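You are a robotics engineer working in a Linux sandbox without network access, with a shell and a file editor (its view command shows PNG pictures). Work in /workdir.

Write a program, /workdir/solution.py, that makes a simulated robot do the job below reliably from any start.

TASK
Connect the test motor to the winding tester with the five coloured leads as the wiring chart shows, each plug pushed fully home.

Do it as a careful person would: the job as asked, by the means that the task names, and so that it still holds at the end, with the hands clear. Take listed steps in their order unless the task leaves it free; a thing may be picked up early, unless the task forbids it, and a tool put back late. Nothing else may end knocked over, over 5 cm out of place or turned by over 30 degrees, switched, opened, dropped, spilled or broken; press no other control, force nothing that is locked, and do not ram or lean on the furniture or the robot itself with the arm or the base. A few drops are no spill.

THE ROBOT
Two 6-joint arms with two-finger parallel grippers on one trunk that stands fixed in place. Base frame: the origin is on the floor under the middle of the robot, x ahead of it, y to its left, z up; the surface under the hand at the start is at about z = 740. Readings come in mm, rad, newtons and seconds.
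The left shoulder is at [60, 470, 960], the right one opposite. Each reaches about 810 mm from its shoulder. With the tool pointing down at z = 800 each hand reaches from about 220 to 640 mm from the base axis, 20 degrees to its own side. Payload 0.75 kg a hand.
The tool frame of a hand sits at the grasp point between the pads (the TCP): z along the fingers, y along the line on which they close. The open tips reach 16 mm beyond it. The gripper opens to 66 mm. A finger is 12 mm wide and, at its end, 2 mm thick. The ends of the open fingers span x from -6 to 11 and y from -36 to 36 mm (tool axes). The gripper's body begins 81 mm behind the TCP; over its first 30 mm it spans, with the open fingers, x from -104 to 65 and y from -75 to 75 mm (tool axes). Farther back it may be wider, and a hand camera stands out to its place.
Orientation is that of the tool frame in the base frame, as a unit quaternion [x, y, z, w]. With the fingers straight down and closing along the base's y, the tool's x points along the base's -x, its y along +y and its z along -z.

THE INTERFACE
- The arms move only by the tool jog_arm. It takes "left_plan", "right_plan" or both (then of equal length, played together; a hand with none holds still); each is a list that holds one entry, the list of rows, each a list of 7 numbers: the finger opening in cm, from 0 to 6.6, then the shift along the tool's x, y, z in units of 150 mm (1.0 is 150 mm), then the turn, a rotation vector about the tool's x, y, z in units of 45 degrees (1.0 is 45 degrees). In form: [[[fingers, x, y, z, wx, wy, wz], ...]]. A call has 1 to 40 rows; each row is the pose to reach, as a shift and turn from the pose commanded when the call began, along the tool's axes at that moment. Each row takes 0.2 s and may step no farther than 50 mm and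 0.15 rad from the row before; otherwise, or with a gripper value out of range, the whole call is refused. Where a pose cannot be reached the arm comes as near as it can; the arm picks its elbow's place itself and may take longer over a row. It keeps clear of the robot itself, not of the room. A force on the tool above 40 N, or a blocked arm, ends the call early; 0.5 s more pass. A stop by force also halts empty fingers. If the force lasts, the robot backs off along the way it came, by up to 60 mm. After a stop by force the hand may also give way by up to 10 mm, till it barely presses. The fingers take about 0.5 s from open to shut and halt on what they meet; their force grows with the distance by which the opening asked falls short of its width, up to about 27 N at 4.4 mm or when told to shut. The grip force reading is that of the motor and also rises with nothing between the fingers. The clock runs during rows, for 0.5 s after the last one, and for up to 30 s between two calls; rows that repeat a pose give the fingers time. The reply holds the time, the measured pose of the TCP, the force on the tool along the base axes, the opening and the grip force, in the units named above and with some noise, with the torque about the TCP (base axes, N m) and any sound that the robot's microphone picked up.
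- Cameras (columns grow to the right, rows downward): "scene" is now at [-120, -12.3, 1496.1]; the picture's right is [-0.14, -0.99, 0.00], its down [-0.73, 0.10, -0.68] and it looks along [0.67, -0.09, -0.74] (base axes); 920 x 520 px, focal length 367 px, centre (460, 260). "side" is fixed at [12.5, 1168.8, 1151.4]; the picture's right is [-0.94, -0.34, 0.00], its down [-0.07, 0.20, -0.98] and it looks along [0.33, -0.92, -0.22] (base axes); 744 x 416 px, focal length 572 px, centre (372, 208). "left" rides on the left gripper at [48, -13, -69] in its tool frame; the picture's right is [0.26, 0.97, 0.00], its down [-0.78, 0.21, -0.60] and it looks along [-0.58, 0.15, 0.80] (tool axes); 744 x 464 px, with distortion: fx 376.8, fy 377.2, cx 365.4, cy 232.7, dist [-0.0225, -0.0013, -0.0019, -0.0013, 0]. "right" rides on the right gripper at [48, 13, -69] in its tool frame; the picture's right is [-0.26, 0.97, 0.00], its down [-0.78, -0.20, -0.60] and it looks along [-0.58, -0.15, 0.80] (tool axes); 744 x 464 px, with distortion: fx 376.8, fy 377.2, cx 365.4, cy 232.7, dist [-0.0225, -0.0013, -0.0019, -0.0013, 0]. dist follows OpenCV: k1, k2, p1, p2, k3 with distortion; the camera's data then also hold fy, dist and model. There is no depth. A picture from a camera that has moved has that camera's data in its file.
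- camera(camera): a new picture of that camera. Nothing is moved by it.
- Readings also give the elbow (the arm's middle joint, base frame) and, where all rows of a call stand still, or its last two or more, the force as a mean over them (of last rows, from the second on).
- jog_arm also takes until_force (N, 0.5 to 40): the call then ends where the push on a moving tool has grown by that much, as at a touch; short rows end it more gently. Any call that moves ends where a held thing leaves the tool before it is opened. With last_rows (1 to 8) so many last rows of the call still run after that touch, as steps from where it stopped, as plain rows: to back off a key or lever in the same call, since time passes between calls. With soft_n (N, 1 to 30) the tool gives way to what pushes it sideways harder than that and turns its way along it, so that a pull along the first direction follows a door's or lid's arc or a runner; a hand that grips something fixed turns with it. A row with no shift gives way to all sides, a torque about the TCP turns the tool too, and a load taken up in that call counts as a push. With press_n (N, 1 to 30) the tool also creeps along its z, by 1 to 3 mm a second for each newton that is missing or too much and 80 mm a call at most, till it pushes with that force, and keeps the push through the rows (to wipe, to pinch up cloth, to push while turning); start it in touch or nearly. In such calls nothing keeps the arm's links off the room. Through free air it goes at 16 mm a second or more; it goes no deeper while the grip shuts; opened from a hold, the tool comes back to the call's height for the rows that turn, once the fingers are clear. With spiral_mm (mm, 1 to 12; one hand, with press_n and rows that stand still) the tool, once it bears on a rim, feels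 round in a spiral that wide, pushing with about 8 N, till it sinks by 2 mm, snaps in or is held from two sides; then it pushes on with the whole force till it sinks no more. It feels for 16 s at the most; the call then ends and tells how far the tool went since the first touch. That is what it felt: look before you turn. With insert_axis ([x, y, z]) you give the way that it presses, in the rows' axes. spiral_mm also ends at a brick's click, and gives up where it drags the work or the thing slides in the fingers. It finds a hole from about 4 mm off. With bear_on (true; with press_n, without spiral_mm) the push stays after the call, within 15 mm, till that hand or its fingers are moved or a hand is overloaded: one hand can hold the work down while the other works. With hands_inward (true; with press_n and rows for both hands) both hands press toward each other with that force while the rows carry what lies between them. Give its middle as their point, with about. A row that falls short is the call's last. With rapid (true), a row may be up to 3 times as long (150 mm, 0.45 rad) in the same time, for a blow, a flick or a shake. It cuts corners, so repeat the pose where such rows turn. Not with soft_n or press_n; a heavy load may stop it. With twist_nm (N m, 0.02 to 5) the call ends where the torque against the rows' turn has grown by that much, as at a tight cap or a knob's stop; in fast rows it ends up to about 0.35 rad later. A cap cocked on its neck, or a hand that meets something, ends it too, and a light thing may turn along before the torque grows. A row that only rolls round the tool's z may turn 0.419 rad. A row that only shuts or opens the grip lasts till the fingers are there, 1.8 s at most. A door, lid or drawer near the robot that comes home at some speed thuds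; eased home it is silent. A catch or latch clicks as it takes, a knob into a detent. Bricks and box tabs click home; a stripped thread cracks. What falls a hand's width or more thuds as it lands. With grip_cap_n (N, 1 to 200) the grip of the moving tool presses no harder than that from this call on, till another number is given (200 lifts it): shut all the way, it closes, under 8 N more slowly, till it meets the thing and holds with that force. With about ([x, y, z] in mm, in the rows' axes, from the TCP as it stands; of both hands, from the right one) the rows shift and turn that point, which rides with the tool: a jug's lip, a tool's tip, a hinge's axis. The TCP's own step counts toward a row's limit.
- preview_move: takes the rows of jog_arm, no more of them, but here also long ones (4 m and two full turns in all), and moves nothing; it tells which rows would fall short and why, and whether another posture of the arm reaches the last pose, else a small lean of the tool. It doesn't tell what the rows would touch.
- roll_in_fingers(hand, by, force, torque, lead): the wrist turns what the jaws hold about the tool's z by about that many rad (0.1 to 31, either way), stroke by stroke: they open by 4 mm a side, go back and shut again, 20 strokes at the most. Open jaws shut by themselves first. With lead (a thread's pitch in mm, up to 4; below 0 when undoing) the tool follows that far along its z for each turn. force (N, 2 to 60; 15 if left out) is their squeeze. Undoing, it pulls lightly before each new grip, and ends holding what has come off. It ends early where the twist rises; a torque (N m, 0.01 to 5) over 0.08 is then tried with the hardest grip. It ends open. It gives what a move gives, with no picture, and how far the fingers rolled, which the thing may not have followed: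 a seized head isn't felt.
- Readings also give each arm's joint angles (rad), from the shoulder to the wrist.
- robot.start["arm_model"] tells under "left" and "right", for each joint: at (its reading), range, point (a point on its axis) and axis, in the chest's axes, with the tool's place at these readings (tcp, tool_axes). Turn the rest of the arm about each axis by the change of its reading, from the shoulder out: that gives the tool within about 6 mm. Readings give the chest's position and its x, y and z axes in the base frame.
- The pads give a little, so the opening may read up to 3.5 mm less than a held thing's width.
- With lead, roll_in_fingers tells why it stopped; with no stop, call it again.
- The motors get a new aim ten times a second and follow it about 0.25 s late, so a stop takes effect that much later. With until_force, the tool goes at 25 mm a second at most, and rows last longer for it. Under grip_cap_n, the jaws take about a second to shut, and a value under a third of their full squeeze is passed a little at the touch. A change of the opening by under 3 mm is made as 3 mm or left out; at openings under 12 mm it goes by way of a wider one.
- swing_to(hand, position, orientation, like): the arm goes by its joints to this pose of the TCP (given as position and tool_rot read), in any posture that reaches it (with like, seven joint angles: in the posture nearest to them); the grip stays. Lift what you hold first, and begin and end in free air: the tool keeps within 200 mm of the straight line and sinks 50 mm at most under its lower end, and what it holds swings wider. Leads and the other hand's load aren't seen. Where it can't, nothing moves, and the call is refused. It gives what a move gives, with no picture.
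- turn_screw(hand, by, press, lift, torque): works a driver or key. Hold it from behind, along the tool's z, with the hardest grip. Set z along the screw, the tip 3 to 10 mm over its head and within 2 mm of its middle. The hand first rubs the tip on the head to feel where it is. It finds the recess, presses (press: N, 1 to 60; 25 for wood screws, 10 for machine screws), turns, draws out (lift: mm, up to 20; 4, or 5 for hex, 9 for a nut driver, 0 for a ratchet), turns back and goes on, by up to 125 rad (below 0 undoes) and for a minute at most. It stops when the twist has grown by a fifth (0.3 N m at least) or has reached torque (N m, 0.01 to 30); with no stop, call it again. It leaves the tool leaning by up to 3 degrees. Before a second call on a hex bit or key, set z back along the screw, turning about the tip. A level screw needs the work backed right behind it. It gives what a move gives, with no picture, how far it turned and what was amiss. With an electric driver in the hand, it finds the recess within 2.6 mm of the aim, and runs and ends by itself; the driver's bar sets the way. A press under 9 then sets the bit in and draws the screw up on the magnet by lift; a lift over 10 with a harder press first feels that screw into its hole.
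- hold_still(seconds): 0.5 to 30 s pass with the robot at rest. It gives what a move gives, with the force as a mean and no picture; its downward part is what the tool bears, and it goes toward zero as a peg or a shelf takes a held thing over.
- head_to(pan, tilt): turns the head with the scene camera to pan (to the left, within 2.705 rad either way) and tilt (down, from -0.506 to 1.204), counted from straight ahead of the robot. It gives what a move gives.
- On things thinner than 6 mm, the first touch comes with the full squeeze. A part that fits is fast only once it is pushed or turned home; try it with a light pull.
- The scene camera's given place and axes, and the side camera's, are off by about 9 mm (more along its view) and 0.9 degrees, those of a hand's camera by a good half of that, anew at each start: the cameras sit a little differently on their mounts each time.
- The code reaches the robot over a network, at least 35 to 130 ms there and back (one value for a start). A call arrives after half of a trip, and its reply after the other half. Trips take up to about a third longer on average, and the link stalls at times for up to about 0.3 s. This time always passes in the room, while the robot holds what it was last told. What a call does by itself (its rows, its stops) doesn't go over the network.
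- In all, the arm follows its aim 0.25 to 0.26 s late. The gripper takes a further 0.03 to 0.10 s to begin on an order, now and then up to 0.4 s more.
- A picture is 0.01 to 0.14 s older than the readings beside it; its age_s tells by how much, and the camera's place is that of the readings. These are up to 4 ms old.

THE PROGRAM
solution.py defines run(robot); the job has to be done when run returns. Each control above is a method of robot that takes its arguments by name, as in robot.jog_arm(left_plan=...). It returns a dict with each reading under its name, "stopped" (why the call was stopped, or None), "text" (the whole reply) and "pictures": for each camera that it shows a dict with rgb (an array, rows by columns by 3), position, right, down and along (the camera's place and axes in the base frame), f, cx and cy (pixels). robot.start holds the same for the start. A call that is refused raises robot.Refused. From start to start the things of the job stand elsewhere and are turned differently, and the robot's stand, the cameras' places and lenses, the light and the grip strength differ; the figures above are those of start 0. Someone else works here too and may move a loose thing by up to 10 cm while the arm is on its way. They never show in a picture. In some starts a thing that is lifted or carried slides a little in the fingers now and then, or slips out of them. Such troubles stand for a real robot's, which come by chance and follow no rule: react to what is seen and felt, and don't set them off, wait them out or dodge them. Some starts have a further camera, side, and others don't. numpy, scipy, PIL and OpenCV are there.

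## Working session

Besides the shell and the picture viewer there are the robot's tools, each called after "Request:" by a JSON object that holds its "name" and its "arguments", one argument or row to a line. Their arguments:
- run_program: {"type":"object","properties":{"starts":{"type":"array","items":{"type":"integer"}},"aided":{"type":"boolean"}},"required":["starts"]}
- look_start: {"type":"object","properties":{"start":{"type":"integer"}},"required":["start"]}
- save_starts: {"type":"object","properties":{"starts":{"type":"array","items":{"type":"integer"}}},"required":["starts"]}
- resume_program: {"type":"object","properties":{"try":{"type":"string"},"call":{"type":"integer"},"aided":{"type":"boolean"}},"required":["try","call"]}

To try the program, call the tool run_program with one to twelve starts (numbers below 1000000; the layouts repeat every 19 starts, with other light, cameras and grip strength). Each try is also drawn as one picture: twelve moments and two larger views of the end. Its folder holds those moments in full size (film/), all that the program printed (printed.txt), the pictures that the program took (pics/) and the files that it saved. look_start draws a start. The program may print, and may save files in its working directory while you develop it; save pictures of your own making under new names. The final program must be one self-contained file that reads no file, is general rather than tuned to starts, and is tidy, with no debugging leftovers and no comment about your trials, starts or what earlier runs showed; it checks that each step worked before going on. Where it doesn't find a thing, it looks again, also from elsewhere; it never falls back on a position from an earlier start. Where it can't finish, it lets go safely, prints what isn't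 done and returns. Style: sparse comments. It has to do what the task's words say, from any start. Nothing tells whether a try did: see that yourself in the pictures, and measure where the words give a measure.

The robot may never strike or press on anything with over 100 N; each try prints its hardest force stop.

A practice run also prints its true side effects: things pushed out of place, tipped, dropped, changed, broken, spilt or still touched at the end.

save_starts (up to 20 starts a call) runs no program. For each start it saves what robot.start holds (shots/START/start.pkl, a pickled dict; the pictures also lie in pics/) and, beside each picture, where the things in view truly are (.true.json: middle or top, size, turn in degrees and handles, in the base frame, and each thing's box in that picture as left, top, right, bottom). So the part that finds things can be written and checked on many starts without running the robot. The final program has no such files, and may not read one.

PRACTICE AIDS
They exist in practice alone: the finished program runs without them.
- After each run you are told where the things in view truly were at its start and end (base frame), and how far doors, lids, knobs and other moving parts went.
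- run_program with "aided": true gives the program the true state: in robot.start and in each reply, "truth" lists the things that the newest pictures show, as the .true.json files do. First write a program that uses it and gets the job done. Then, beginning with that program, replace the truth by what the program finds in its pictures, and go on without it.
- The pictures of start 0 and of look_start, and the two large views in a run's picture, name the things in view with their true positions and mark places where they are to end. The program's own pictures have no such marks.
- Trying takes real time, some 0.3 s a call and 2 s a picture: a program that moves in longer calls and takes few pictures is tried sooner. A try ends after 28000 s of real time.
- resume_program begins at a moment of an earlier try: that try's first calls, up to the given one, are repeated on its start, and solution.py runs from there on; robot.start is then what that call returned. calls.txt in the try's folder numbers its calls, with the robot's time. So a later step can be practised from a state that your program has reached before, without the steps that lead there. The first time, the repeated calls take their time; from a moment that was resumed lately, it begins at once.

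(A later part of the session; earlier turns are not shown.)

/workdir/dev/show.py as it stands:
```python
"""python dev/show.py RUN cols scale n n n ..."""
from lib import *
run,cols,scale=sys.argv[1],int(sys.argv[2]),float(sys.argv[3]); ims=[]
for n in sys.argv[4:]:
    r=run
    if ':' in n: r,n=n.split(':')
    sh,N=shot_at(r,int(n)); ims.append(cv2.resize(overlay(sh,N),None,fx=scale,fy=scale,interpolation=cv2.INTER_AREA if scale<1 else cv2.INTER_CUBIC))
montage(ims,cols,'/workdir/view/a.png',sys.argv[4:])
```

Request:
{"name": "run_program", "arguments": {
  "starts": [0,1,2,4]
}}

```text
start 0: the program crashed; ended at 589 s after 580 calls; force stops 0; side effects: none; picture: runs/023_start0/film.png
truly, at the start (base frame, mm): red test lead middle [371.0, -21.0, 743.0]; red plug middle [370.0, 300.0, 747.0], turned 0.0 degrees; red plug middle [373.0, -341.0, 747.0], turned 0.0 degrees; yellow test lead middle [284.0, -42.0, 743.0]; yellow plug middle [303.0, 278.0, 747.0], turned -4.0 degrees; yellow plug middle [264.0, -362.0, 747.0], turned -4.0 degrees; blue test lead middle [429.0, -3.0, 743.0]; blue plug middle [443.0, 317.0, 747.0], turned -2.0 degrees; blue plug middle [416.0, -323.0, 747.0], turned -2.0 degrees; black test lead middle [489.0, -63.0, 743.0]; black plug middle [477.0, 257.0, 747.0], turned 2.0 degrees; black plug middle [500.0, -384.0, 747.0], turned 2.0 degrees; green test lead middle [329.0, 46.0, 743.0]; green plug middle [329.0, 367.0, 747.0], turned 0.0 degrees; green plug middle [328.0, -274.0, 747.0], turned 0.0 degrees; test motor middle [636.0, -187.0, 810.0], turned -95.0 degrees
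truly, at the end (base frame, mm): red test lead middle [379.0, 35.0, 757.0]; red plug middle [519.0, 220.0, 782.0], turned -84.0 degrees; red plug middle [536.0, -138.0, 782.0], turned 85.0 degrees; yellow test lead middle [371.0, 32.0, 758.0]; yellow plug middle [523.0, 180.0, 782.0], turned -84.0 degrees; yellow plug middle [539.0, -98.0, 782.0], turned 85.0 degrees; blue test lead middle [384.0, -44.0, 757.0]; blue plug middle [527.0, 140.0, 782.0], turned -84.0 degrees; blue plug middle [529.0, -218.0, 782.0], turned -95.0 degrees; black test lead middle [383.0, -62.0, 756.0]; black plug middle [532.0, 100.0, 782.0], turned -84.0 degrees; black plug middle [525.0, -258.0, 782.0], turned 85.0 degrees; green test lead middle [372.0, -41.0, 758.0]; green plug middle [536.0, 61.0, 782.0], turned -84.0 degrees; green plug middle [532.0, -178.0, 782.0], turned 85.0 degrees; test motor middle [636.0, -187.0, 810.0], turned -95.0 degrees
Traceback (most recent call last):
  File "solution.py", line 1289, in run
    try: _run(robot)
         ~~~~^^^^^^^
  File "solution.py", line 1245, in run
    work(robot, hands, jobs)
    ~~~~^^^^^^^^^^^^^^^^^^^^
  File "solution.py", line 1221, in work
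    shot, _ = hand.view_panel()
              ~~~~~~~~~~~~~~~^^
  File "solution.py", line 954, in view_panel
    raise Trouble(f"the {panel.name} is not where it was")
<run_path>.Trouble: the motor is not where it was

start 1: the program ran to its end; ended at 775 s after 746 calls; force stops 0; side effects: none; picture: runs/023_start1/film.png
truly, at the start (base frame, mm): red test lead middle [336.0, 92.0, 743.0]; red plug middle [322.0, 407.0, 747.0], turned -6.0 degrees; red plug middle [366.0, -224.0, 747.0], turned 4.0 degrees; yellow test lead middle [266.0, -58.0, 743.0]; yellow plug middle [267.0, 263.0, 747.0], turned 0.0 degrees; yellow plug middle [265.0, -378.0, 747.0], turned 0.0 degrees; blue test lead middle [425.0, 2.0, 743.0]; blue plug middle [404.0, 322.0, 747.0], turned 4.0 degrees; blue plug middle [445.0, -318.0, 747.0], turned 4.0 degrees; black test lead middle [471.0, -17.0, 743.0]; black plug middle [458.0, 303.0, 747.0], turned 2.0 degrees; black plug middle [484.0, -338.0, 747.0], turned 2.0 degrees; green test lead middle [318.0, 12.0, 744.0]; green plug middle [352.0, 326.0, 747.0], turned -9.0 degrees; green plug middle [321.0, -305.0, 747.0], turned -2.0 degrees; test motor middle [628.0, -156.0, 810.0], turned -104.0 degrees
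truly, at the end (base frame, mm): red test lead middle [360.0, 54.0, 757.0]; red plug middle [494.0, 218.0, 782.0], turned -85.0 degrees; red plug middle [536.0, -92.0, 782.0], turned 76.0 degrees; yellow test lead middle [361.0, 46.0, 760.0]; yellow plug middle [498.0, 179.0, 782.0], turned -85.0 degrees; yellow plug middle [545.0, -53.0, 782.0], turned 76.0 degrees; blue test lead middle [364.0, -36.0, 757.0]; blue plug middle [501.0, 139.0, 782.0], turned -85.0 degrees; blue plug middle [517.0, -170.0, 782.0], turned 76.0 degrees; black test lead middle [359.0, -19.0, 757.0]; black plug middle [504.0, 99.0, 782.0], turned -86.0 degrees; black plug middle [508.0, -209.0, 782.0], turned 76.0 degrees; green test lead middle [360.0, 1.0, 759.0]; green plug middle [508.0, 59.0, 782.0], turned -85.0 degrees; green plug middle [526.0, -131.0, 782.0], turned 76.0 degrees; thumb nut middle [355.0, 500.0, 747.0], turned -90.0 degrees
W: the blue plug could not be laid clear
W: the motor is not where it was
not done: []

start 2: the program crashed; ended at 960 s after 856 calls; force stops 4, the hardest at 40 N; side effects: wt blue lead b is still touched; picture: runs/023_start2/film.png
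truly, at the start (base frame, mm): red test lead middle [362.0, 147.0, 743.0]; red plug middle [343.0, 467.0, 747.0], turned 3.0 degrees; red plug middle [382.0, -173.0, 747.0], turned 3.0 degrees; yellow test lead middle [257.0, -1.0, 743.0]; yellow plug middle [257.0, 320.0, 747.0], turned 0.0 degrees; yellow plug middle [257.0, -321.0, 747.0], turned 0.0 degrees; blue test lead middle [437.0, 100.0, 743.0]; blue plug middle [429.0, 420.0, 747.0], turned 1.0 degrees; blue plug middle [445.0, -220.0, 747.0], turned 1.0 degrees; black test lead middle [483.0, 5.0, 743.0]; black plug middle [500.0, 325.0, 747.0], turned -3.0 degrees; black plug middle [466.0, -315.0, 747.0], turned -3.0 degrees; green test lead middle [317.0, 110.0, 743.0]; green plug middle [306.0, 430.0, 747.0], turned 2.0 degrees; green plug middle [329.0, -210.0, 747.0], turned 2.0 degrees; winding tester middle [637.0, 184.0, 802.0], turned -85.0 degrees
truly, at the end (base frame, mm): red test lead middle [386.0, 81.0, 755.0]; red plug middle [531.0, 255.0, 782.0], turned -85.0 degrees; red plug middle [530.0, -92.0, 782.0], turned 83.0 degrees; yellow test lead middle [374.0, 87.0, 758.0]; yellow plug middle [534.0, 215.0, 782.0], turned -85.0 degrees; yellow plug middle [535.0, -52.0, 782.0], turned 83.0 degrees; blue test lead middle [387.0, -25.0, 759.0]; blue plug middle [538.0, 175.0, 782.0], turned -85.0 degrees; blue plug middle [514.0, -211.0, 784.0], turned 82.0 degrees; black test lead middle [383.0, -51.0, 750.0]; black plug middle [541.0, 136.0, 782.0], turned -85.0 degrees; black plug middle [504.0, -278.0, 747.0], turned 67.0 degrees; green test lead middle [379.0, 25.0, 758.0]; green plug middle [545.0, 96.0, 782.0], turned -85.0 degrees; green plug middle [525.0, -131.0, 782.0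], turned 83.0 degrees; test motor middle [629.0, -144.0, 810.0], turned -97.0 degrees
PTC: the black plug is not home
U: the red plug is not where it was
PTC: the black plug is not where it was
U: the red plug is not in the fingers
PTC: the black plug is not where it was
PTC: the black plug is not where it was
PTC: the black plug is not where it was
PTC: something kept the fingers from the black plug
W: the arm was stopped
W: the arm was stopped
W: the arm was stopped
W: the blue plug cannot be found
W: the blue plug sits badly in the fingers
Traceback (most recent call last):
  File "solution.py", line 1212, in work
    job.attempt()
    ~~~~~~~~~~~^^
  File "solution.py", line 1169, in attempt
    hand.fetch(self.colour, patient=self.failures == 0)
    ~~~~~~~~~~^^^^^^^^^^^^^^^^^^^^^^^^^^^^^^^^^^^^^^^^^
  File "solution.py", line 906, in fetch
    self.take(colour, grasp)
    ~~~~~~~~~^^^^^^^^^^^^^^^
  File "solution.py", line 861, in take
    raise Trouble(f"the {colour} plug sits badly in the fingers")
<run_path>.Trouble: the blue plug sits badly in the fingers

During handling of the above exception, another exception occurred:

Traceback (most recent call last):
  File "solution.py", line 1289, in run
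    try: _run(robot)
         ~~~~^^^^^^^
  File "solution.py", line 1245, in run
    work(robot, hands, jobs)
    ~~~~^^^^^^^^^^^^^^^^^^^^
  File "solution.py", line 1217, in work
    hand.put_back(job.colour)
    ~~~~~~~~~~~~~^^^^^^^^^^^^
  File "solution.py", line 892, in put_back
    self.lay(colour, plug, grasp)
    ~~~~~~~~^^^^^^^^^^^^^^^^^^^^^
  File "solution.py", line 879, in lay
    self.go(grasp.at(place, 25))
    ~~~~~~~^^^^^^^^^^^^^^^^^^^^^
  File "solution.py", line 738, in go
    raise Trouble("the arm was stopped")
<run_path>.Trouble: the arm was stopped

start 4: the program crashed; ended at 756 s after 655 calls; force stops 1, the hardest at 40 N; side effects: none; picture: runs/023_start4/film.png
truly, at the start (base frame, mm): red test lead middle [382.0, 65.0, 743.0]; red plug middle [356.0, 384.0, 747.0], turned 5.0 degrees; red plug middle [409.0, -255.0, 747.0], turned 5.0 degrees; yellow test lead middle [281.0, -55.0, 743.0]; yellow plug middle [282.0, 266.0, 747.0], turned 0.0 degrees; yellow plug middle [279.0, -375.0, 747.0], turned 0.0 degrees; blue test lead middle [419.0, -41.0, 743.0]; blue plug middle [408.0, 279.0, 747.0], turned 2.0 degrees; blue plug middle [429.0, -361.0, 747.0], turned 2.0 degrees; black test lead middle [482.0, -9.0, 743.0]; black plug middle [460.0, 310.0, 747.0], turned 4.0 degrees; black plug middle [503.0, -329.0, 747.0], turned 4.0 degrees; green test lead middle [360.0, -44.0, 743.0]; green plug middle [345.0, 276.0, 747.0], turned 3.0 degrees; green plug middle [376.0, -364.0, 747.0], turned 3.0 degrees; test motor middle [599.0, -152.0, 810.0], turned -85.0 degrees
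truly, at the end (base frame, mm): red test lead middle [374.0, 45.0, 756.0]; red plug middle [535.0, 236.0, 782.0], turned -91.0 degrees; red plug middle [492.0, -122.0, 782.0], turned 95.0 degrees; yellow test lead middle [355.0, 55.0, 756.0]; yellow plug middle [535.0, 196.0, 782.0], turned -91.0 degrees; yellow plug middle [488.0, -82.0, 782.0], turned 95.0 degrees; blue test lead middle [373.0, -20.0, 756.0]; blue plug middle [534.0, 156.0, 782.0], turned -91.0 degrees; blue plug middle [499.0, -201.0, 782.0], turned 95.0 degrees; black test lead middle [424.0, -101.0, 748.0]; black plug middle [534.0, 116.0, 782.0], turned -91.0 degrees; black plug middle [515.0, -388.0, 747.0], turned 42.0 degrees; green test lead middle [355.0, -31.0, 756.0]; green plug middle [533.0, 76.0, 782.0], turned -91.0 degrees; green plug middle [495.0, -161.0, 782.0], turned 95.0 degrees; thumb nut middle [355.0, 500.0, 747.0], turned -90.0 degrees
PTC: the black plug could not be laid clear
PTC: the motor is not where it was
the motor is not where it was
the motor is not where it was
PTC: the motor is not where it was
the motor is not where it was
the motor is not where it was
the motor is not where it was
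the motor is not where it was
Traceback (most recent call last):
  File "solution.py", line 1289, in run
    try: _run(robot)
         ~~~~^^^^^^^
  File "solution.py", line 1245, in run
    work(robot, hands, jobs)
    ~~~~^^^^^^^^^^^^^^^^^^^^
  File "solution.py", line 1210, in work
    find_panel(robot, hand)
    ~~~~~~~~~~^^^^^^^^^^^^^
  File "solution.py", line 1197, in find_panel
    raise Trouble(f"the {panel.name} cannot be found")
<run_path>.Trouble: the motor cannot be found
```

```bash
cd /workdir; python dev/brief.py 023 | cut -c1-330
```

```text
== 023_start0
22 l black>T shift@24 |4 SNAP F9 lag39 n8  out1.48
87 r black>PTC shift@91 shift@108 |7 SNAP F7 lag20 n4  out0.28
168 l blue>L3 |8 SNAP F9 lag33 n9  out-0.37
226 r blue>W held x-0.8 z3.2 p2 g14.6 |5 SNAP F7 lag21 n5  out0.30
270 l red>L1 |4 SNAP F9 lag26 n7  out-0.48
316 r red>U |4 SNAP F9 lag35 n8  out0.44
368 l green>E |4 SNAP F9 lag44 n10  out-0.87
420 r green>PE VIEW0.46/66@436 |9 SNAP F9 lag30 n6  out0.25
474 l yellow>L2 |5 SNAP F9 lag28 n8  out-0.56
527 r yellow>V |4 SNAP F9 lag37 n8  out0.21 bla out1.26 blu out-0.43 red out-0.55 gre out-0.25 yel out-0.35 VIEW0.15/21@580
<run_path>.Trouble: the motor is not where it was
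== 023_start1
22 l black>T shift@24 |4 SNAP F9 lag34 n9  out-0.35
89 r black>PTC shift@91 shift@110 |4 SNAP F11 lag33 n16  out-0.26
190 l blue>L3 |4 SNAP F7 lag27 n5  out-0.77
232 r blue>W shift@234 shift@251 shift@268 shift@284 <299 r trouble the blue plug could not be laid clear>
302 l red>L1 |8 SNAP F7 lag19 n7  out-0.39
356 r red>U |9 SNAP F11 lag51 n10  out0.11
419 l green>E |4 SNAP F11 lag47 n8  out-0.54
467 r green>PE |8 SNAP F9 lag37 n6  out0.03
518 l yellow>L2 |4 SNAP F9 lag29 n7  out-0.36
566 r yellow>V held x3.2 z-1.2 p1 g14.5 |9 SNAP F11 lag55 n8  out0.06
627 r blue>W shift@629 VIEW0.14/13@660 <660 r trouble the motor is not where it was>
669 r blue>W shift@675 |5 SNAP F11 lag37 n8  out0.07 bla out-0.16 blu out-0.66 red out-0.69 gre out-0.29 yel out-0.52 bla out-0.01 blu out0.05 red out-0.02 gre out-0.06 yel out0.02
not done: []
== 023_start2
22 l black>T shift@24 |4 SNAP F9 lag34 n7  out1.45
88 r black>PTC shift@92 |7  out-4.68(0.08/12 0.00) bla out16.60(0.23/3 0.00) <156 r trouble the black plug is not home>
159 l blue>L3 |4 SNAP F7 lag26 n5  out-0.62
203 r blue>W shift@205 |4 SNAP F9 lag27 n9  out0.14
270 l red>L1 |4 SNAP F7 lag20 n6  out-0.86
314 r red>U room[22. 9.5] shift@318 <321 r trouble the red plug is not where it was>
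324 l green>E |4 SNAP F7 lag32 n4  out-0.86
364 r green>PE |4 SNAP F9 lag37 n13  out0.14
423 l yellow>L2 |4 SNAP F9 lag25 n8  out-0.75
471 r yellow>V |4 SNAP F11 lag52 n8  out0.01
520 r black>PTC shift@528 <531 r trouble the black plug is not where it was>
534 r red>U room[22. 9.5] shift@546 <558 r lost red> <558 r trouble the red plug is not in the fingers>
562 r black>PTC shift@570 MISS@573 <573 r trouble the black plug is not where it was>
576 r red>U room[15.5 22.] shift@584 shift@602 |9 SNAP F11 lag47 n9  out0.20
678 r black>PTC shift@686 MISS@693 <693 r trouble the black plug is not where it was>
696 r black>PTC shift@704 MISS@711 <711 r trouble the black plug is not where it was>
714 r black>PTC shift@722 <731 r trouble something kept the fingers from the black plug> bla out1.22 blu out-0.59 red out-0.47 gre out-0.37 yel out-0.64 blu out6.84(0.04/5 0.00) blu out5.94(0.04/5 0.00) red out0.62 gre out0.54 yel out0.71
742 r blue>W held x5.0 z1.4 p0 g12.5 <None stopped in row 3 (right hand): the force on@768> <768 r trouble the arm was stopped>
775 r blue>W held x2.1 z4.3 p3 g12.5 <None stopped in row 3 (right hand): the force on@789> <789 r trouble the arm was stopped>
796 r blue>W <None stopped in row 2 (right hand): the force on@809> <809 r trouble the arm was stopped>
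816 r blue>W <830 r trouble the blue plug cannot be found>
833 r blue>W held x3.4 z6.1 p1 g10.6 <855 r trouble the blue plug sits badly in the fingers> <None stopped in row 1 (right hand): the force on@856>
<run_path>.Trouble: the arm was stopped
== 023_start4
22 l black>T shift@24 <None stopped in row 1 (left hand): the force on@38> held x3.9 z-1.0 p3 g14.6 |10 SNAP F7 lag22 n5  out1.47
94 r black>PTC shift@96 shift@113 shift@130 shift@146 <160 r trouble the black plug could not be laid clear>
163 l blue>L3 |6 SNAP F7 lag19 n4  out-0.68
207 r blue>W |10 SNAP F7 lag20 n7  out0.15
265 l red>L1 held x4.3 z-0.4 p2 g14.6 |4 SNAP F7 lag14 n4  out-0.60
305 r red>U |4 SNAP F7 lag23 n8  out0.06
353 l green>E |4 SNAP F9 lag33 n6  out-0.57
398 r green>PE |7 SNAP F7 lag24 n6  out0.27
450 l yellow>L2 held x4.4 z-0.8 p2 g14.6 |4 SNAP F7 lag18 n5  out-0.36
495 r yellow>V |5 SNAP F7 lag28 n4  out0.09
539 r black>PTC shift@541 VIEW0.36/48@572 <572 r trouble the motor is not where it was>
581 r black>PTC VIEW0.54/71@584 shift@597 VIEW0.25/26@627 <627 r trouble the motor is not where it was>
636 r black>PTC VIEW0.42/38@649 VIEW0.47/40@654
<run_path>.Trouble: the motor cannot be found
```

```bash
cd /workdir/dev && python show.py 023_start0 2 0.8 436 580 023_start1:660 023_start4:572 023_start4:627 023_start4:649; grep " view " ../runs/023_start0/notes.txt | grep " r "
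```

```text
11 r view 0.78/225 roll -0.00 panel [ 554. -183.  781.] -6
138 r view 0.76/177 roll -0.09 panel [ 548. -183.  781.] -3
167 r view 0.78/215 roll -0.09 panel [ 546. -183.  778.] -3
242 r view 0.79/160 roll -0.00 panel [ 546. -183.  778.] -3
269 r view 0.75/178 roll -0.00 panel [ 548. -182.  780.] -3
334 r view 0.73/155 roll -0.00 panel [ 547. -182.  779.] -3
367 r view 0.73/152 roll -0.00 panel [ 549. -182.  783.] -3
436 r view 0.46/66 roll -0.00 panel [ 549. -183.  784.] -3
473 r view 0.68/107 roll -0.00 panel [ 549. -184.  790.] -1
543 r view 0.71/119 roll -0.00 panel [ 548. -183.  782.] -3
574 r view 0.67/111 roll -0.00 panel [ 550. -183.  785.] -3
580 r view 0.15/21 roll -0.00 panel [ 550. -183.  786.] -3
```

View /workdir/view/a.png

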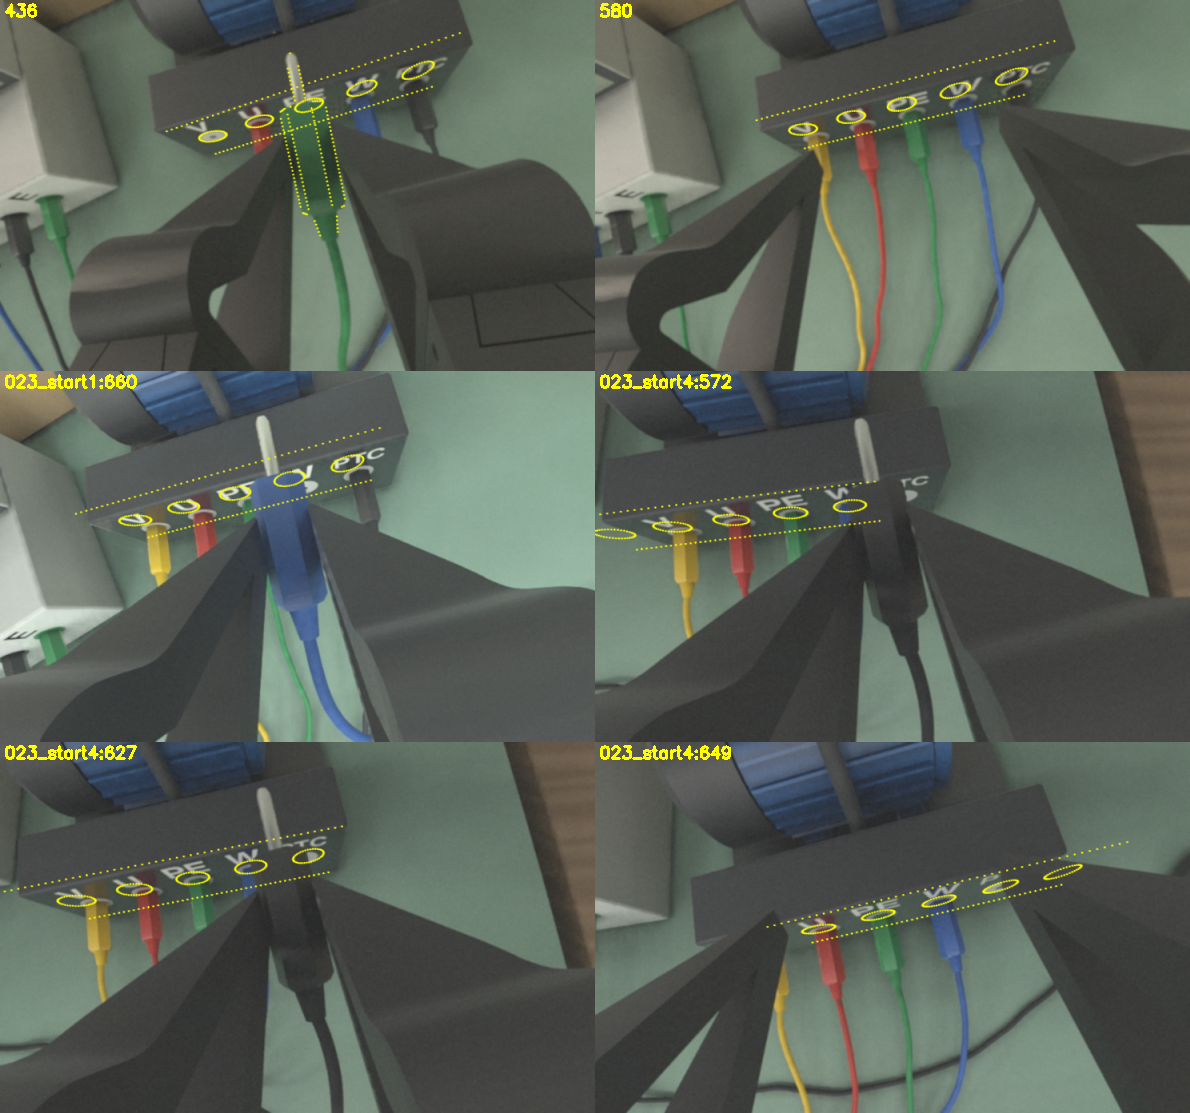

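```bash
cd /workdir/runs && f(){ awk -v a=$2 -v b=$3 '$1>=a && $1<=b' $1/notes.txt | grep -v " survey" | tr -s ' ' | cut -c1-135; echo; }; f 023_start1 232 299 | grep -v "down"; f 023_start4 22 45;  f 023_start4 94 130 | grep -v down; f 023_start2 88 156
```

```text
232 r job blue W set()
234 r sight blue score 1.00 plug [ 449. -327. 747.] -84 0.81/117
234 r ground [22. 22.] gap_to 2.04
234 r shift plug [ 426. -321. 747.] -97 place [ 434. -320. 747.] -70 grasp [-17. 0. 10.] 0
237 r sight blue score 1.00 plug [ 426. -321. 747.] -97 0.88/129
239 r sight blue score 1.00 plug [ 425. -322. 747.] -97 0.87/128
245 r feel blue 0.82/83 [-2.8 0. 6.4] [ 4. -26. 1.] gap 14.5
251 r sight blue score 1.00 plug [ 434. -320. 747.] -70 0.82/121
251 r ground [22. 22.] gap_to 0.00
251 r shift plug [ 424. -327. 746.] -97 place [ 432. -326. 746.] -70 grasp [-17. 0. 10.] 0
254 r sight blue score 1.00 plug [ 424. -327. 746.] -97 0.86/127
256 r sight blue score 1.00 plug [ 423. -330. 747.] -97 0.88/129
262 r feel blue 0.75/78 [-2.5 -0.3 6.5] [ 6. -27. -0.] gap 14.5
268 r sight blue score 1.00 plug [ 432. -326. 746.] -70 0.83/122
268 r ground [22. 22.] gap_to 0.00
268 r shift plug [ 423. -332. 747.] -95 place [ 431. -331. 747.] -70 grasp [-17. 0. 10.] 0
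271 r sight blue score 1.00 plug [ 423. -332. 747.] -95 0.89/131
273 r sight blue score 0.98 plug [ 423. -335. 747.] -96 0.86/127
278 r feel blue 0.88/90 [-2.6 0.2 5.7] [ 5. -26. 1.] gap 14.5
284 r sight blue score 0.98 plug [ 431. -331. 747.] -70 0.88/129
284 r ground [22. 22.] gap_to 0.41
284 r shift plug [ 423. -335. 747.] -94 place [ 430. -334. 747.] -70 grasp [-17. 0. 10.] 0
287 r sight blue score 1.00 plug [ 423. -335. 747.] -94 0.87/128
289 r sight blue score 0.96 plug [ 423. -338. 748.] -95 0.88/129
295 r feel blue 0.77/79 [-1.9 0.2 7.3] [ 5. -26. 1.] gap 14.5
299 r trouble the blue plug could not be laid clear

22 l job black T set()
24 l sight black score 0.91 plug [459. 296. 747.] 96 0.71/105
24 l ground [22. 22.] gap_to 0.00
24 l shift plug [450. 308. 735.] 96 place [458. 307. 735.] 70 grasp [-17. 0. 10.] 0
27 l sight black score 0.93 plug [450. 308. 735.] 96 0.67/99
29 l sight black score 0.85 plug [455. 314. 744.] 98 0.75/110
31 l down [-0.8 0.9 1.5] F [-2. 1. 2.]
32 l down [-0.8 0.1 -0.2] F [ 0. -0. 4.]
35 l feel black 0.70/72 [ 0.1 -0.1 7.1] [ 0. -22. 0.] gap 14.6
38 !! None stopped in row 1 (left hand): the force on the tool passed its limit at 40 N (the readings are from after the stop); the com
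41 l sight black score 0.88 plug [458. 307. 735.] 70 0.68/100
41 l ground [22. 22.] gap_to 25.59
44 l sight black score 0.90 plug [447. 300. 736.] 78 0.69/102

94 r job black PTC set()
96 r sight black score 0.89 plug [ 494. -336. 747.] -84 0.71/105
96 r ground [22. 22.] gap_to 0.00
96 r shift plug [ 492. -341. 747.] -89 place [ 507. -332. 747.] -30 grasp [-17. -3. 12.] -2
99 r sight black score 0.93 plug [ 492. -341. 747.] -89 0.62/76
101 r sight black score 0.86 plug [ 495. -340. 745.] -89 0.64/78
107 r feel black 0.80/72 [1. 0.2 5. ] [-15. -25. -3.] gap 14.0
113 r sight black score 0.90 plug [ 507. -332. 747.] -30 0.88/129
113 r ground [22. 22.] gap_to 0.93
113 r shift plug [ 509. -352. 746.] -51 place [ 514. -347. 746.] -30 grasp [-17. -3. 12.] -2
116 r sight black score 0.89 plug [ 509. -352. 746.] -51 0.85/103
118 r sight black score 0.85 plug [ 511. -350. 745.] -51 0.84/102
124 r feel black 0.81/71 [0.5 0.1 4.8] [-14. -24. -3.] gap 14.0
130 r sight black score 0.91 plug [ 514. -347. 746.] -30 0.94/138
130 r ground [22. 22.] gap_to 0.16
130 r shift plug [ 514. -362. 746.] -47 place [ 519. -355. 746.] -20 grasp [-17. 0. 10.] 0

88 r job black PTC set()
90 r sight black score 0.86 plug [ 492. -322. 747.] -96 0.70/103
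92 r sight black score 0.86 plug [ 468. -293. 742.] -111 0.63/92
92 r ground [22. 22.] gap_to 0.00
92 r shift plug [ 468. -294. 741.] -112 place [ 477. -288. 741.] -50 grasp [-13. -3. 12.] 3
95 r sight black score 0.79 plug [ 468. -294. 741.] -112 0.71/84
97 r sight black score 0.75 plug [ 463. -293. 744.] -112 0.72/86
99 r down [-0.7 -1.1 3.3] F [-8. -2. 7.]
102 r feel black 0.61/54 [-1. 0.4 9.6] [-16. -41. -6.] gap 13.7
108 r sight black score 0.91 plug [ 477. -288. 741.] -50 0.92/134
108 r ground [22. 22.] gap_to 16.77
111 r sight black score 0.83 plug [ 482. -276. 745.] -48 0.80/117
113 r sight black score 0.83 plug [ 478. -280. 744.] -48 0.74/108
115 r down [ 0.2 -1.3 1.7] F [ 0. -0. 2.]
116 r down [ 0.5 -0.8 1. ] F [-5. -4. 5.]
117 r down [0.5 1. 1.1] F [-6. -3. 6.]
120 r feel black 0.69/77 [ 0. 0.3 -0.6] [12. 1. 0.] gap 14.1
123 r view 0.78/170 roll -0.09 panel [ 526. -152. 779.] -8
123 r feel black 0.79/88 [-0.1 0.1 0.2] [13. -2. -0.] gap 14.1
125 r feel black 0.75/83 [-0. 0.1 0.1] [13. -1. -0.] gap 14.1
125 r aim 0.73/121 [-23.6 8.2 38.4] PTC
127 r feel black 0.73/81 [ 0.1 0.1 -0. ] [13. -1. 0.] gap 14.1
127 r aim 0.72/79 [-8.6 3.3 0.2] PTC
129 r feel black 0.74/82 [ 0.1 0.1 -0.1] [13. -1. 0.] gap 14.1
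129 r aim 0.62/70 [-6.2 1.4 -0.9] PTC
131 r feel black 0.70/77 [-0. 0.1 0.1] [13. -1. 0.] gap 14.1
131 r aim 0.54/69 [-2.4 3. 1.4] PTC
133 r feel black 0.73/81 [ 0.1 0.1 -0.2] [13. -1. 0.] gap 14.1
133 r aim 0.69/76 [-9.1 1.3 1. ] PTC
135 r feel black 0.77/85 [ 0.1 0.1 -0.2] [13. -1. 0.] gap 14.1
135 r aim 0.67/75 [-6.2 0.3 0.4] PTC
137 r feel black 0.76/84 [ 0.1 0.1 -0.3] [13. -0. 0.] gap 14.1
137 r aim 0.58/70 [-2.9 0.9 0.1] PTC
138 r press force 0.00 lag 10.31 F [-2. -2. -0.]
139 r feel black 0.80/89 [ 0.2 0.2 -0.7] [13. 0. 0.] gap 14.1
139 r aim 0.50/66 [-0.6 1.5 -0.5] PTC
140 r press force 0.00 lag 10.15 F [-2. -0. 2.]
141 r feel black 0.80/88 [ 0.1 0.2 -0.6] [13. 1. 0.] gap 14.1
141 r aim 0.49/65 [1.9 0.8 0.8] PTC
142 r press force 0.00 lag 10.66 F [-2. -2. 2.]
143 r feel black 0.82/90 [ 0.1 0.2 -0.7] [13. 1. 0.] gap 14.1
143 r aim 0.49/64 [4.3 0.4 0.3] PTC
144 r press force 3.00 lag 11.68 F [-1. -1. -0.]
145 r feel black 0.85/94 [ 0.1 0.2 -0.7] [13. 1. 0.] gap 14.1
145 r aim 0.53/69 [14.4 -4.5 0.7] PTC
146 r press force 5.00 lag 10.92 F [-1. -0. -0.]
147 r feel black 0.87/97 [ 0.1 0.3 -0.6] [14. 1. 0.] gap 14.1
147 r aim 0.64/75 [25.6 -5.8 3.4] PTC
148 r press force 7.00 lag 16.89 F [-18. -6. 12.]
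149 r feel black 0.88/98 [ 0.1 0.2 -0.7] [14. 1. 0.] gap 14.1
149 r aim 0.69/70 [30.8 -5.4 2.6] PTC
154 r view 0.75/204 roll -0.09 panel [ 524. -152. 782.] -7
154 r check black 0.08/12 out -4.68 tint 0.00
156 r view 0.77/202 roll -0.00 panel [ 524. -152. 782.] -7
156 r check black 0.23/3 out 16.60 tint 0.00
156 r trouble the black plug is not home
```

```bash
cd /workdir && ls && wc -l src/*.py
```

```text
build.py
dev
mont.py
pics
runs
shots
solution.py
src
start0
view
   88 src/a_geom.py
   46 src/b_kin.py
   99 src/c_arm.py
   90 src/d_edges.py
   52 src/e_hand.py
  124 src/f_plug.py
   93 src/g_panel.py
  110 src/h_plan.py
  253 src/i_work.py
  166 src/j_insert.py
  105 src/z_run.py
 1226 total
```

```bash
cd /workdir && cat src/a_geom.py src/b_kin.py src/c_arm.py
```

```text
import numpy as np
import cv2
from scipy.optimize import least_squares
from scipy.spatial.transform import Rotation


def unit(v):
    v = np.asarray(v, float)
    return v / np.maximum(np.linalg.norm(v, axis=-1, keepdims=True), 1e-9)


def frame(position=(0, 0, 0), axes=None):
    T = np.eye(4)
    T[:3, 3] = position
    if axes is not None:
        T[:3, :3] = axes
    return T


def turn(vector):
    return frame(axes=Rotation.from_rotvec(vector).as_matrix())


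def yawed(position, yaw):
    return frame(position) @ turn([0, 0, yaw])


def twist(x):
    """Pose from a shift (mm) and a rotation vector (rad)."""
    return frame(x[:3]) @ turn(x[3:6])


def untwist(T):
    return np.r_[T[:3, 3], Rotation.from_matrix(T[:3, :3]).as_rotvec()]


def inv(T):
    return frame(-T[:3, :3].T @ T[:3, 3], T[:3, :3].T)


def apply(T, points):
    return np.asarray(points, float) @ T[:3, :3].T + T[:3, 3]


def heading(T):
    return float(np.arctan2(T[1, 0], T[0, 0]))


def wrap(angle):
    return (angle + np.pi) % (2 * np.pi) - np.pi


def lookup(image, uv):
    """Bilinear samples of an image at an array of pixel positions."""
    flat = np.asarray(uv, np.float32).reshape(-1, 2)
    count = len(flat)
    flat = np.concatenate([flat, np.zeros((-count % 1024, 2), np.float32)]).reshape(-1, 1024, 2)
    out = cv2.remap(image, flat, None, cv2.INTER_LINEAR, borderMode=cv2.BORDER_REPLICATE)
    return out.reshape(-1, *image.shape[2:])[:count].reshape(*np.shape(uv)[:-1], *image.shape[2:])


class Shot:
    """A picture and its lens."""

    def __init__(self, data):
        self.image = cv2.GaussianBlur(np.asarray(data["rgb"], np.float32), (0, 0), 0.6)
        self.height, self.width = self.image.shape[:2]
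        self.focal = np.array([data["f"], data.get("fy", data["f"])], float)
        self.centre = np.array([data["cx"], data["cy"]], float)
        self.dist = np.asarray(data.get("dist", np.zeros(5)), float)
        axes = np.array([data["right"], data["down"], data["along"]], float).T
        self.pose = frame(data["position"], Rotation.from_matrix(axes).as_matrix())

    def project(self, points):
        depth = np.maximum(points[..., 2], 5.0)
        x, y = np.clip(points[..., 0] / depth, -2, 2), np.clip(points[..., 1] / depth, -2, 2)
        k1, k2, p1, p2, k3 = self.dist
        r2 = x * x + y * y
        gain = 1 + r2 * (k1 + r2 * (k2 + r2 * k3))
        u = x * gain + 2 * p1 * x * y + p2 * (r2 + 2 * x * x)
        v = y * gain + 2 * p2 * x * y + p1 * (r2 + 2 * y * y)
        return np.stack([u, v], -1) * self.focal + self.centre

    def see(self, points):
        return self.project(apply(inv(self.pose), points))

    def inside(self, uv, margin=3):
        return ((uv >= margin) & (uv <= np.array([self.width, self.height]) - 1 - margin)).all(-1)
JOINTS = [0, 1, 3, 4, 5, 6]


class Kinematics:
    """The six moving joints of one arm."""

    def __init__(self, model, chest):
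        self.zero = np.array(model["at"], float)[JOINTS]
        self.limits = np.array(model["range"], float)[JOINTS]
        self.points = apply(chest, np.array(model["point"], float)[JOINTS])
        self.axes = unit(np.array(model["axis"], float)[JOINTS] @ chest[:3, :3].T)
        tool = Rotation.from_matrix(np.array(model["tool_axes"], float).T).as_matrix()
        self.home = chest @ frame(model["tcp"], tool)

    def chain(self, q):
        """Tool pose, and a point and the axis of each joint."""
        turns = Rotation.from_rotvec(self.axes * (q - self.zero)[:, None]).as_matrix()
        R, p = np.eye(3), np.zeros(3)
        points, axes = np.zeros((6, 3)), np.zeros((6, 3))
        for j in range(6):
            points[j], axes[j] = R @ self.points[j] + p, R @ self.axes[j]
            R = R @ turns[j]
            p = points[j] - R @ self.points[j]
        return frame(p, R) @ self.home, points, axes

    def pose(self, q):
        return self.chain(q)[0]

    def jacobian(self, q):
        T, points, axes = self.chain(q)
        return T, np.vstack([np.cross(axes, T[:3, 3] - points).T, axes.T])

    def solve(self, goal, q, rounds=30):
        """Joints for a pose, found from q onward, and how far they miss it (mm)."""
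        q = np.array(q, float)
        weight = np.array([1, 1, 1, 200, 200, 200.0])
        for _ in range(rounds):
            T, J = self.jacobian(q)
            spin = Rotation.from_matrix(goal[:3, :3] @ T[:3, :3].T).as_rotvec()
            miss = np.r_[goal[:3, 3] - T[:3, 3], spin] * weight
            if np.linalg.norm(miss) < 0.01:
                break
            J = J * weight[:, None]
            step = np.linalg.solve(J.T @ J + 4 * np.eye(6), J.T @ miss)
            q = np.clip(q + step / max(1, np.abs(step).max() / 0.4), *self.limits.T)
        return q, float(np.linalg.norm(miss))
DEAD_BAND = np.array([5.8, 12.8, 8.0, 2.0, 2.0, 2.0]) / 1000
SAG = np.array([0, -17.0, -9.0, 0, 0, 0]) / 1000
STIFFNESS = np.array([75.0, 270.0, 270.0, 60.0, 110.0, 30.0]) * 1000


def attitude(yaw, pitch, roll=0.0):
    """Tool axes with the camera ahead: fingers down, leaning forward by pitch, rolled about the heading."""
    return Rotation.from_euler("ZXY", [yaw, roll, -pitch]).as_matrix() @ np.diag([1.0, -1, -1])


class Arm:
    """Moves one arm to poses as it reads them, making up for its soft, sticky joints."""

    def __init__(self, robot, side):
        self.robot, self.side = robot, side
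        self.sign = 1 if side == "left" else -1
        axes = Rotation.from_matrix(np.array(robot.start["chest axes"]).T).as_matrix()
        self.kin = Kinematics(robot.start["arm_model"][side], frame(robot.start["chest position"], axes))
        self.read(robot.start)
        self.opening = min(self.gap, 66.0)
        self.aim = self.q.copy()
        self.band = np.array([SAG - DEAD_BAND, SAG + DEAD_BAND])

    @property
    def sag(self):
        return self.band.mean(0)

    def read(self, reply):
        def get(name):
            return np.array(reply[f"{self.side}_{name}"], float)

        joints = get("joint angles")[JOINTS]
        T, J = self.kin.jacobian(joints)
        spin = Rotation.from_quat(get("tool_rot")) * Rotation.from_matrix(T[:3, :3].T)
        weight = 1 / np.repeat([0.12, 0.001], 3)
        miss = np.r_[get("position") - T[:3, 3], spin.as_rotvec()] * weight
        A = np.vstack([J * weight[:, None], np.eye(6) / 0.0008])
        self.q = joints + np.linalg.lstsq(A, np.r_[miss, np.zeros(6)], rcond=None)[0]
        self.pose = self.kin.pose(self.q)
        self.force = get("mean force" if f"{self.side}_mean force" in reply else "wrist_force")
        self.strain = -J.T @ np.r_[self.force, 1000 * get("wrist_torque")] / STIFFNESS
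        self.gap = float(get("finger_gap"))
        self.reply = reply

    def send(self, aims, **options):
        """Play joint aims as rows; False if the call was stopped."""
        back = inv(self.kin.pose(self.aim))
        rows = []
        for q in aims:
            x = untwist(back @ self.kin.pose(q))
            rows.append([self.opening / 10, *(x[:3] / 150).tolist(), *(x[3:] / (np.pi / 4)).tolist()])
        self.read(self.robot.jog_arm(**{f"{self.side}_plan": [rows]}, **options))
        done = self.reply["stopped"] is None
        self.aim = np.array(aims[-1] if done else self.q + self.sag + self.strain * [1, 1, 1, 0, 0, 0])
        return done

    def steps(self, start, end, pace):
        """Joint aims from start to end, close enough together to be rows."""
        poses = [self.kin.pose(q) for q in np.linspace(start, end, 7)]
        moves = np.array([untwist(inv(a) @ b) for a, b in zip(poses, poses[1:])])
        size = max(np.linalg.norm(moves[:, :3], axis=1).max() / pace, np.linalg.norm(moves[:, 3:], axis=1).max() / 0.13)
        return list(np.linspace(start, end, int(6 * size) + 2)[1:])

    def lead(self, q, travel):
        """The aim under which the joints come to rest at q after sliding that way."""
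        return q + np.clip(np.where(np.abs(travel) > 0.0009, np.sign(travel), self.aim - q), *self.band)

    def learn(self, moved):
        """Update the lags at which each joint slides backward and forward."""
        lag = self.aim - self.q
        slid = np.array([moved < -0.003, moved > 0.003])
        change = np.where(slid, 0.5 * (lag - self.band), 0)
        change += np.array([np.minimum(lag + 0.002 - self.band[0], 0), np.maximum(lag - 0.002 - self.band[1], 0)]) * np.where(slid, 0.3, 1)
        self.band += (change + change[::-1] * (np.abs(moved) > 0.08)) * [1, 1, 1, 0.2, 0.2, 0.2]
        half = np.clip((self.band[1] - self.band[0]) / 2, 0.6 * DEAD_BAND, [1.7, 1.7, 1.7, 1, 1, 1] * DEAD_BAND)
        self.band = self.sag + np.array([-half, half])

    def follow(self, waypoints, pace=40.0, free=True):
        """Go by these joint positions; free tells that nothing is touched at the end."""
        before = ([self.q] + list(waypoints))[-2]
        corners = [self.aim] + [q + self.sag for q in waypoints[:-1]]
        corners.append(self.lead(waypoints[-1], waypoints[-1] - before))
        aims = [q for a, b in zip(corners, corners[1:]) for q in self.steps(a, b, pace)]
        for k in range(0, len(aims), 20):
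            if not self.send(aims[k:k + 20]):
                return False
        if free:
            self.learn(self.q - before)
        return True

    def move(self, *poses, **options):
        waypoints = [self.q]
        for T in poses:
            waypoints.append(self.kin.solve(T, waypoints[-1])[0])
        return self.follow(waypoints[1:], **options)

    def grip(self, opening):
        self.opening = opening
        return self.send([self.aim] * 3)
```

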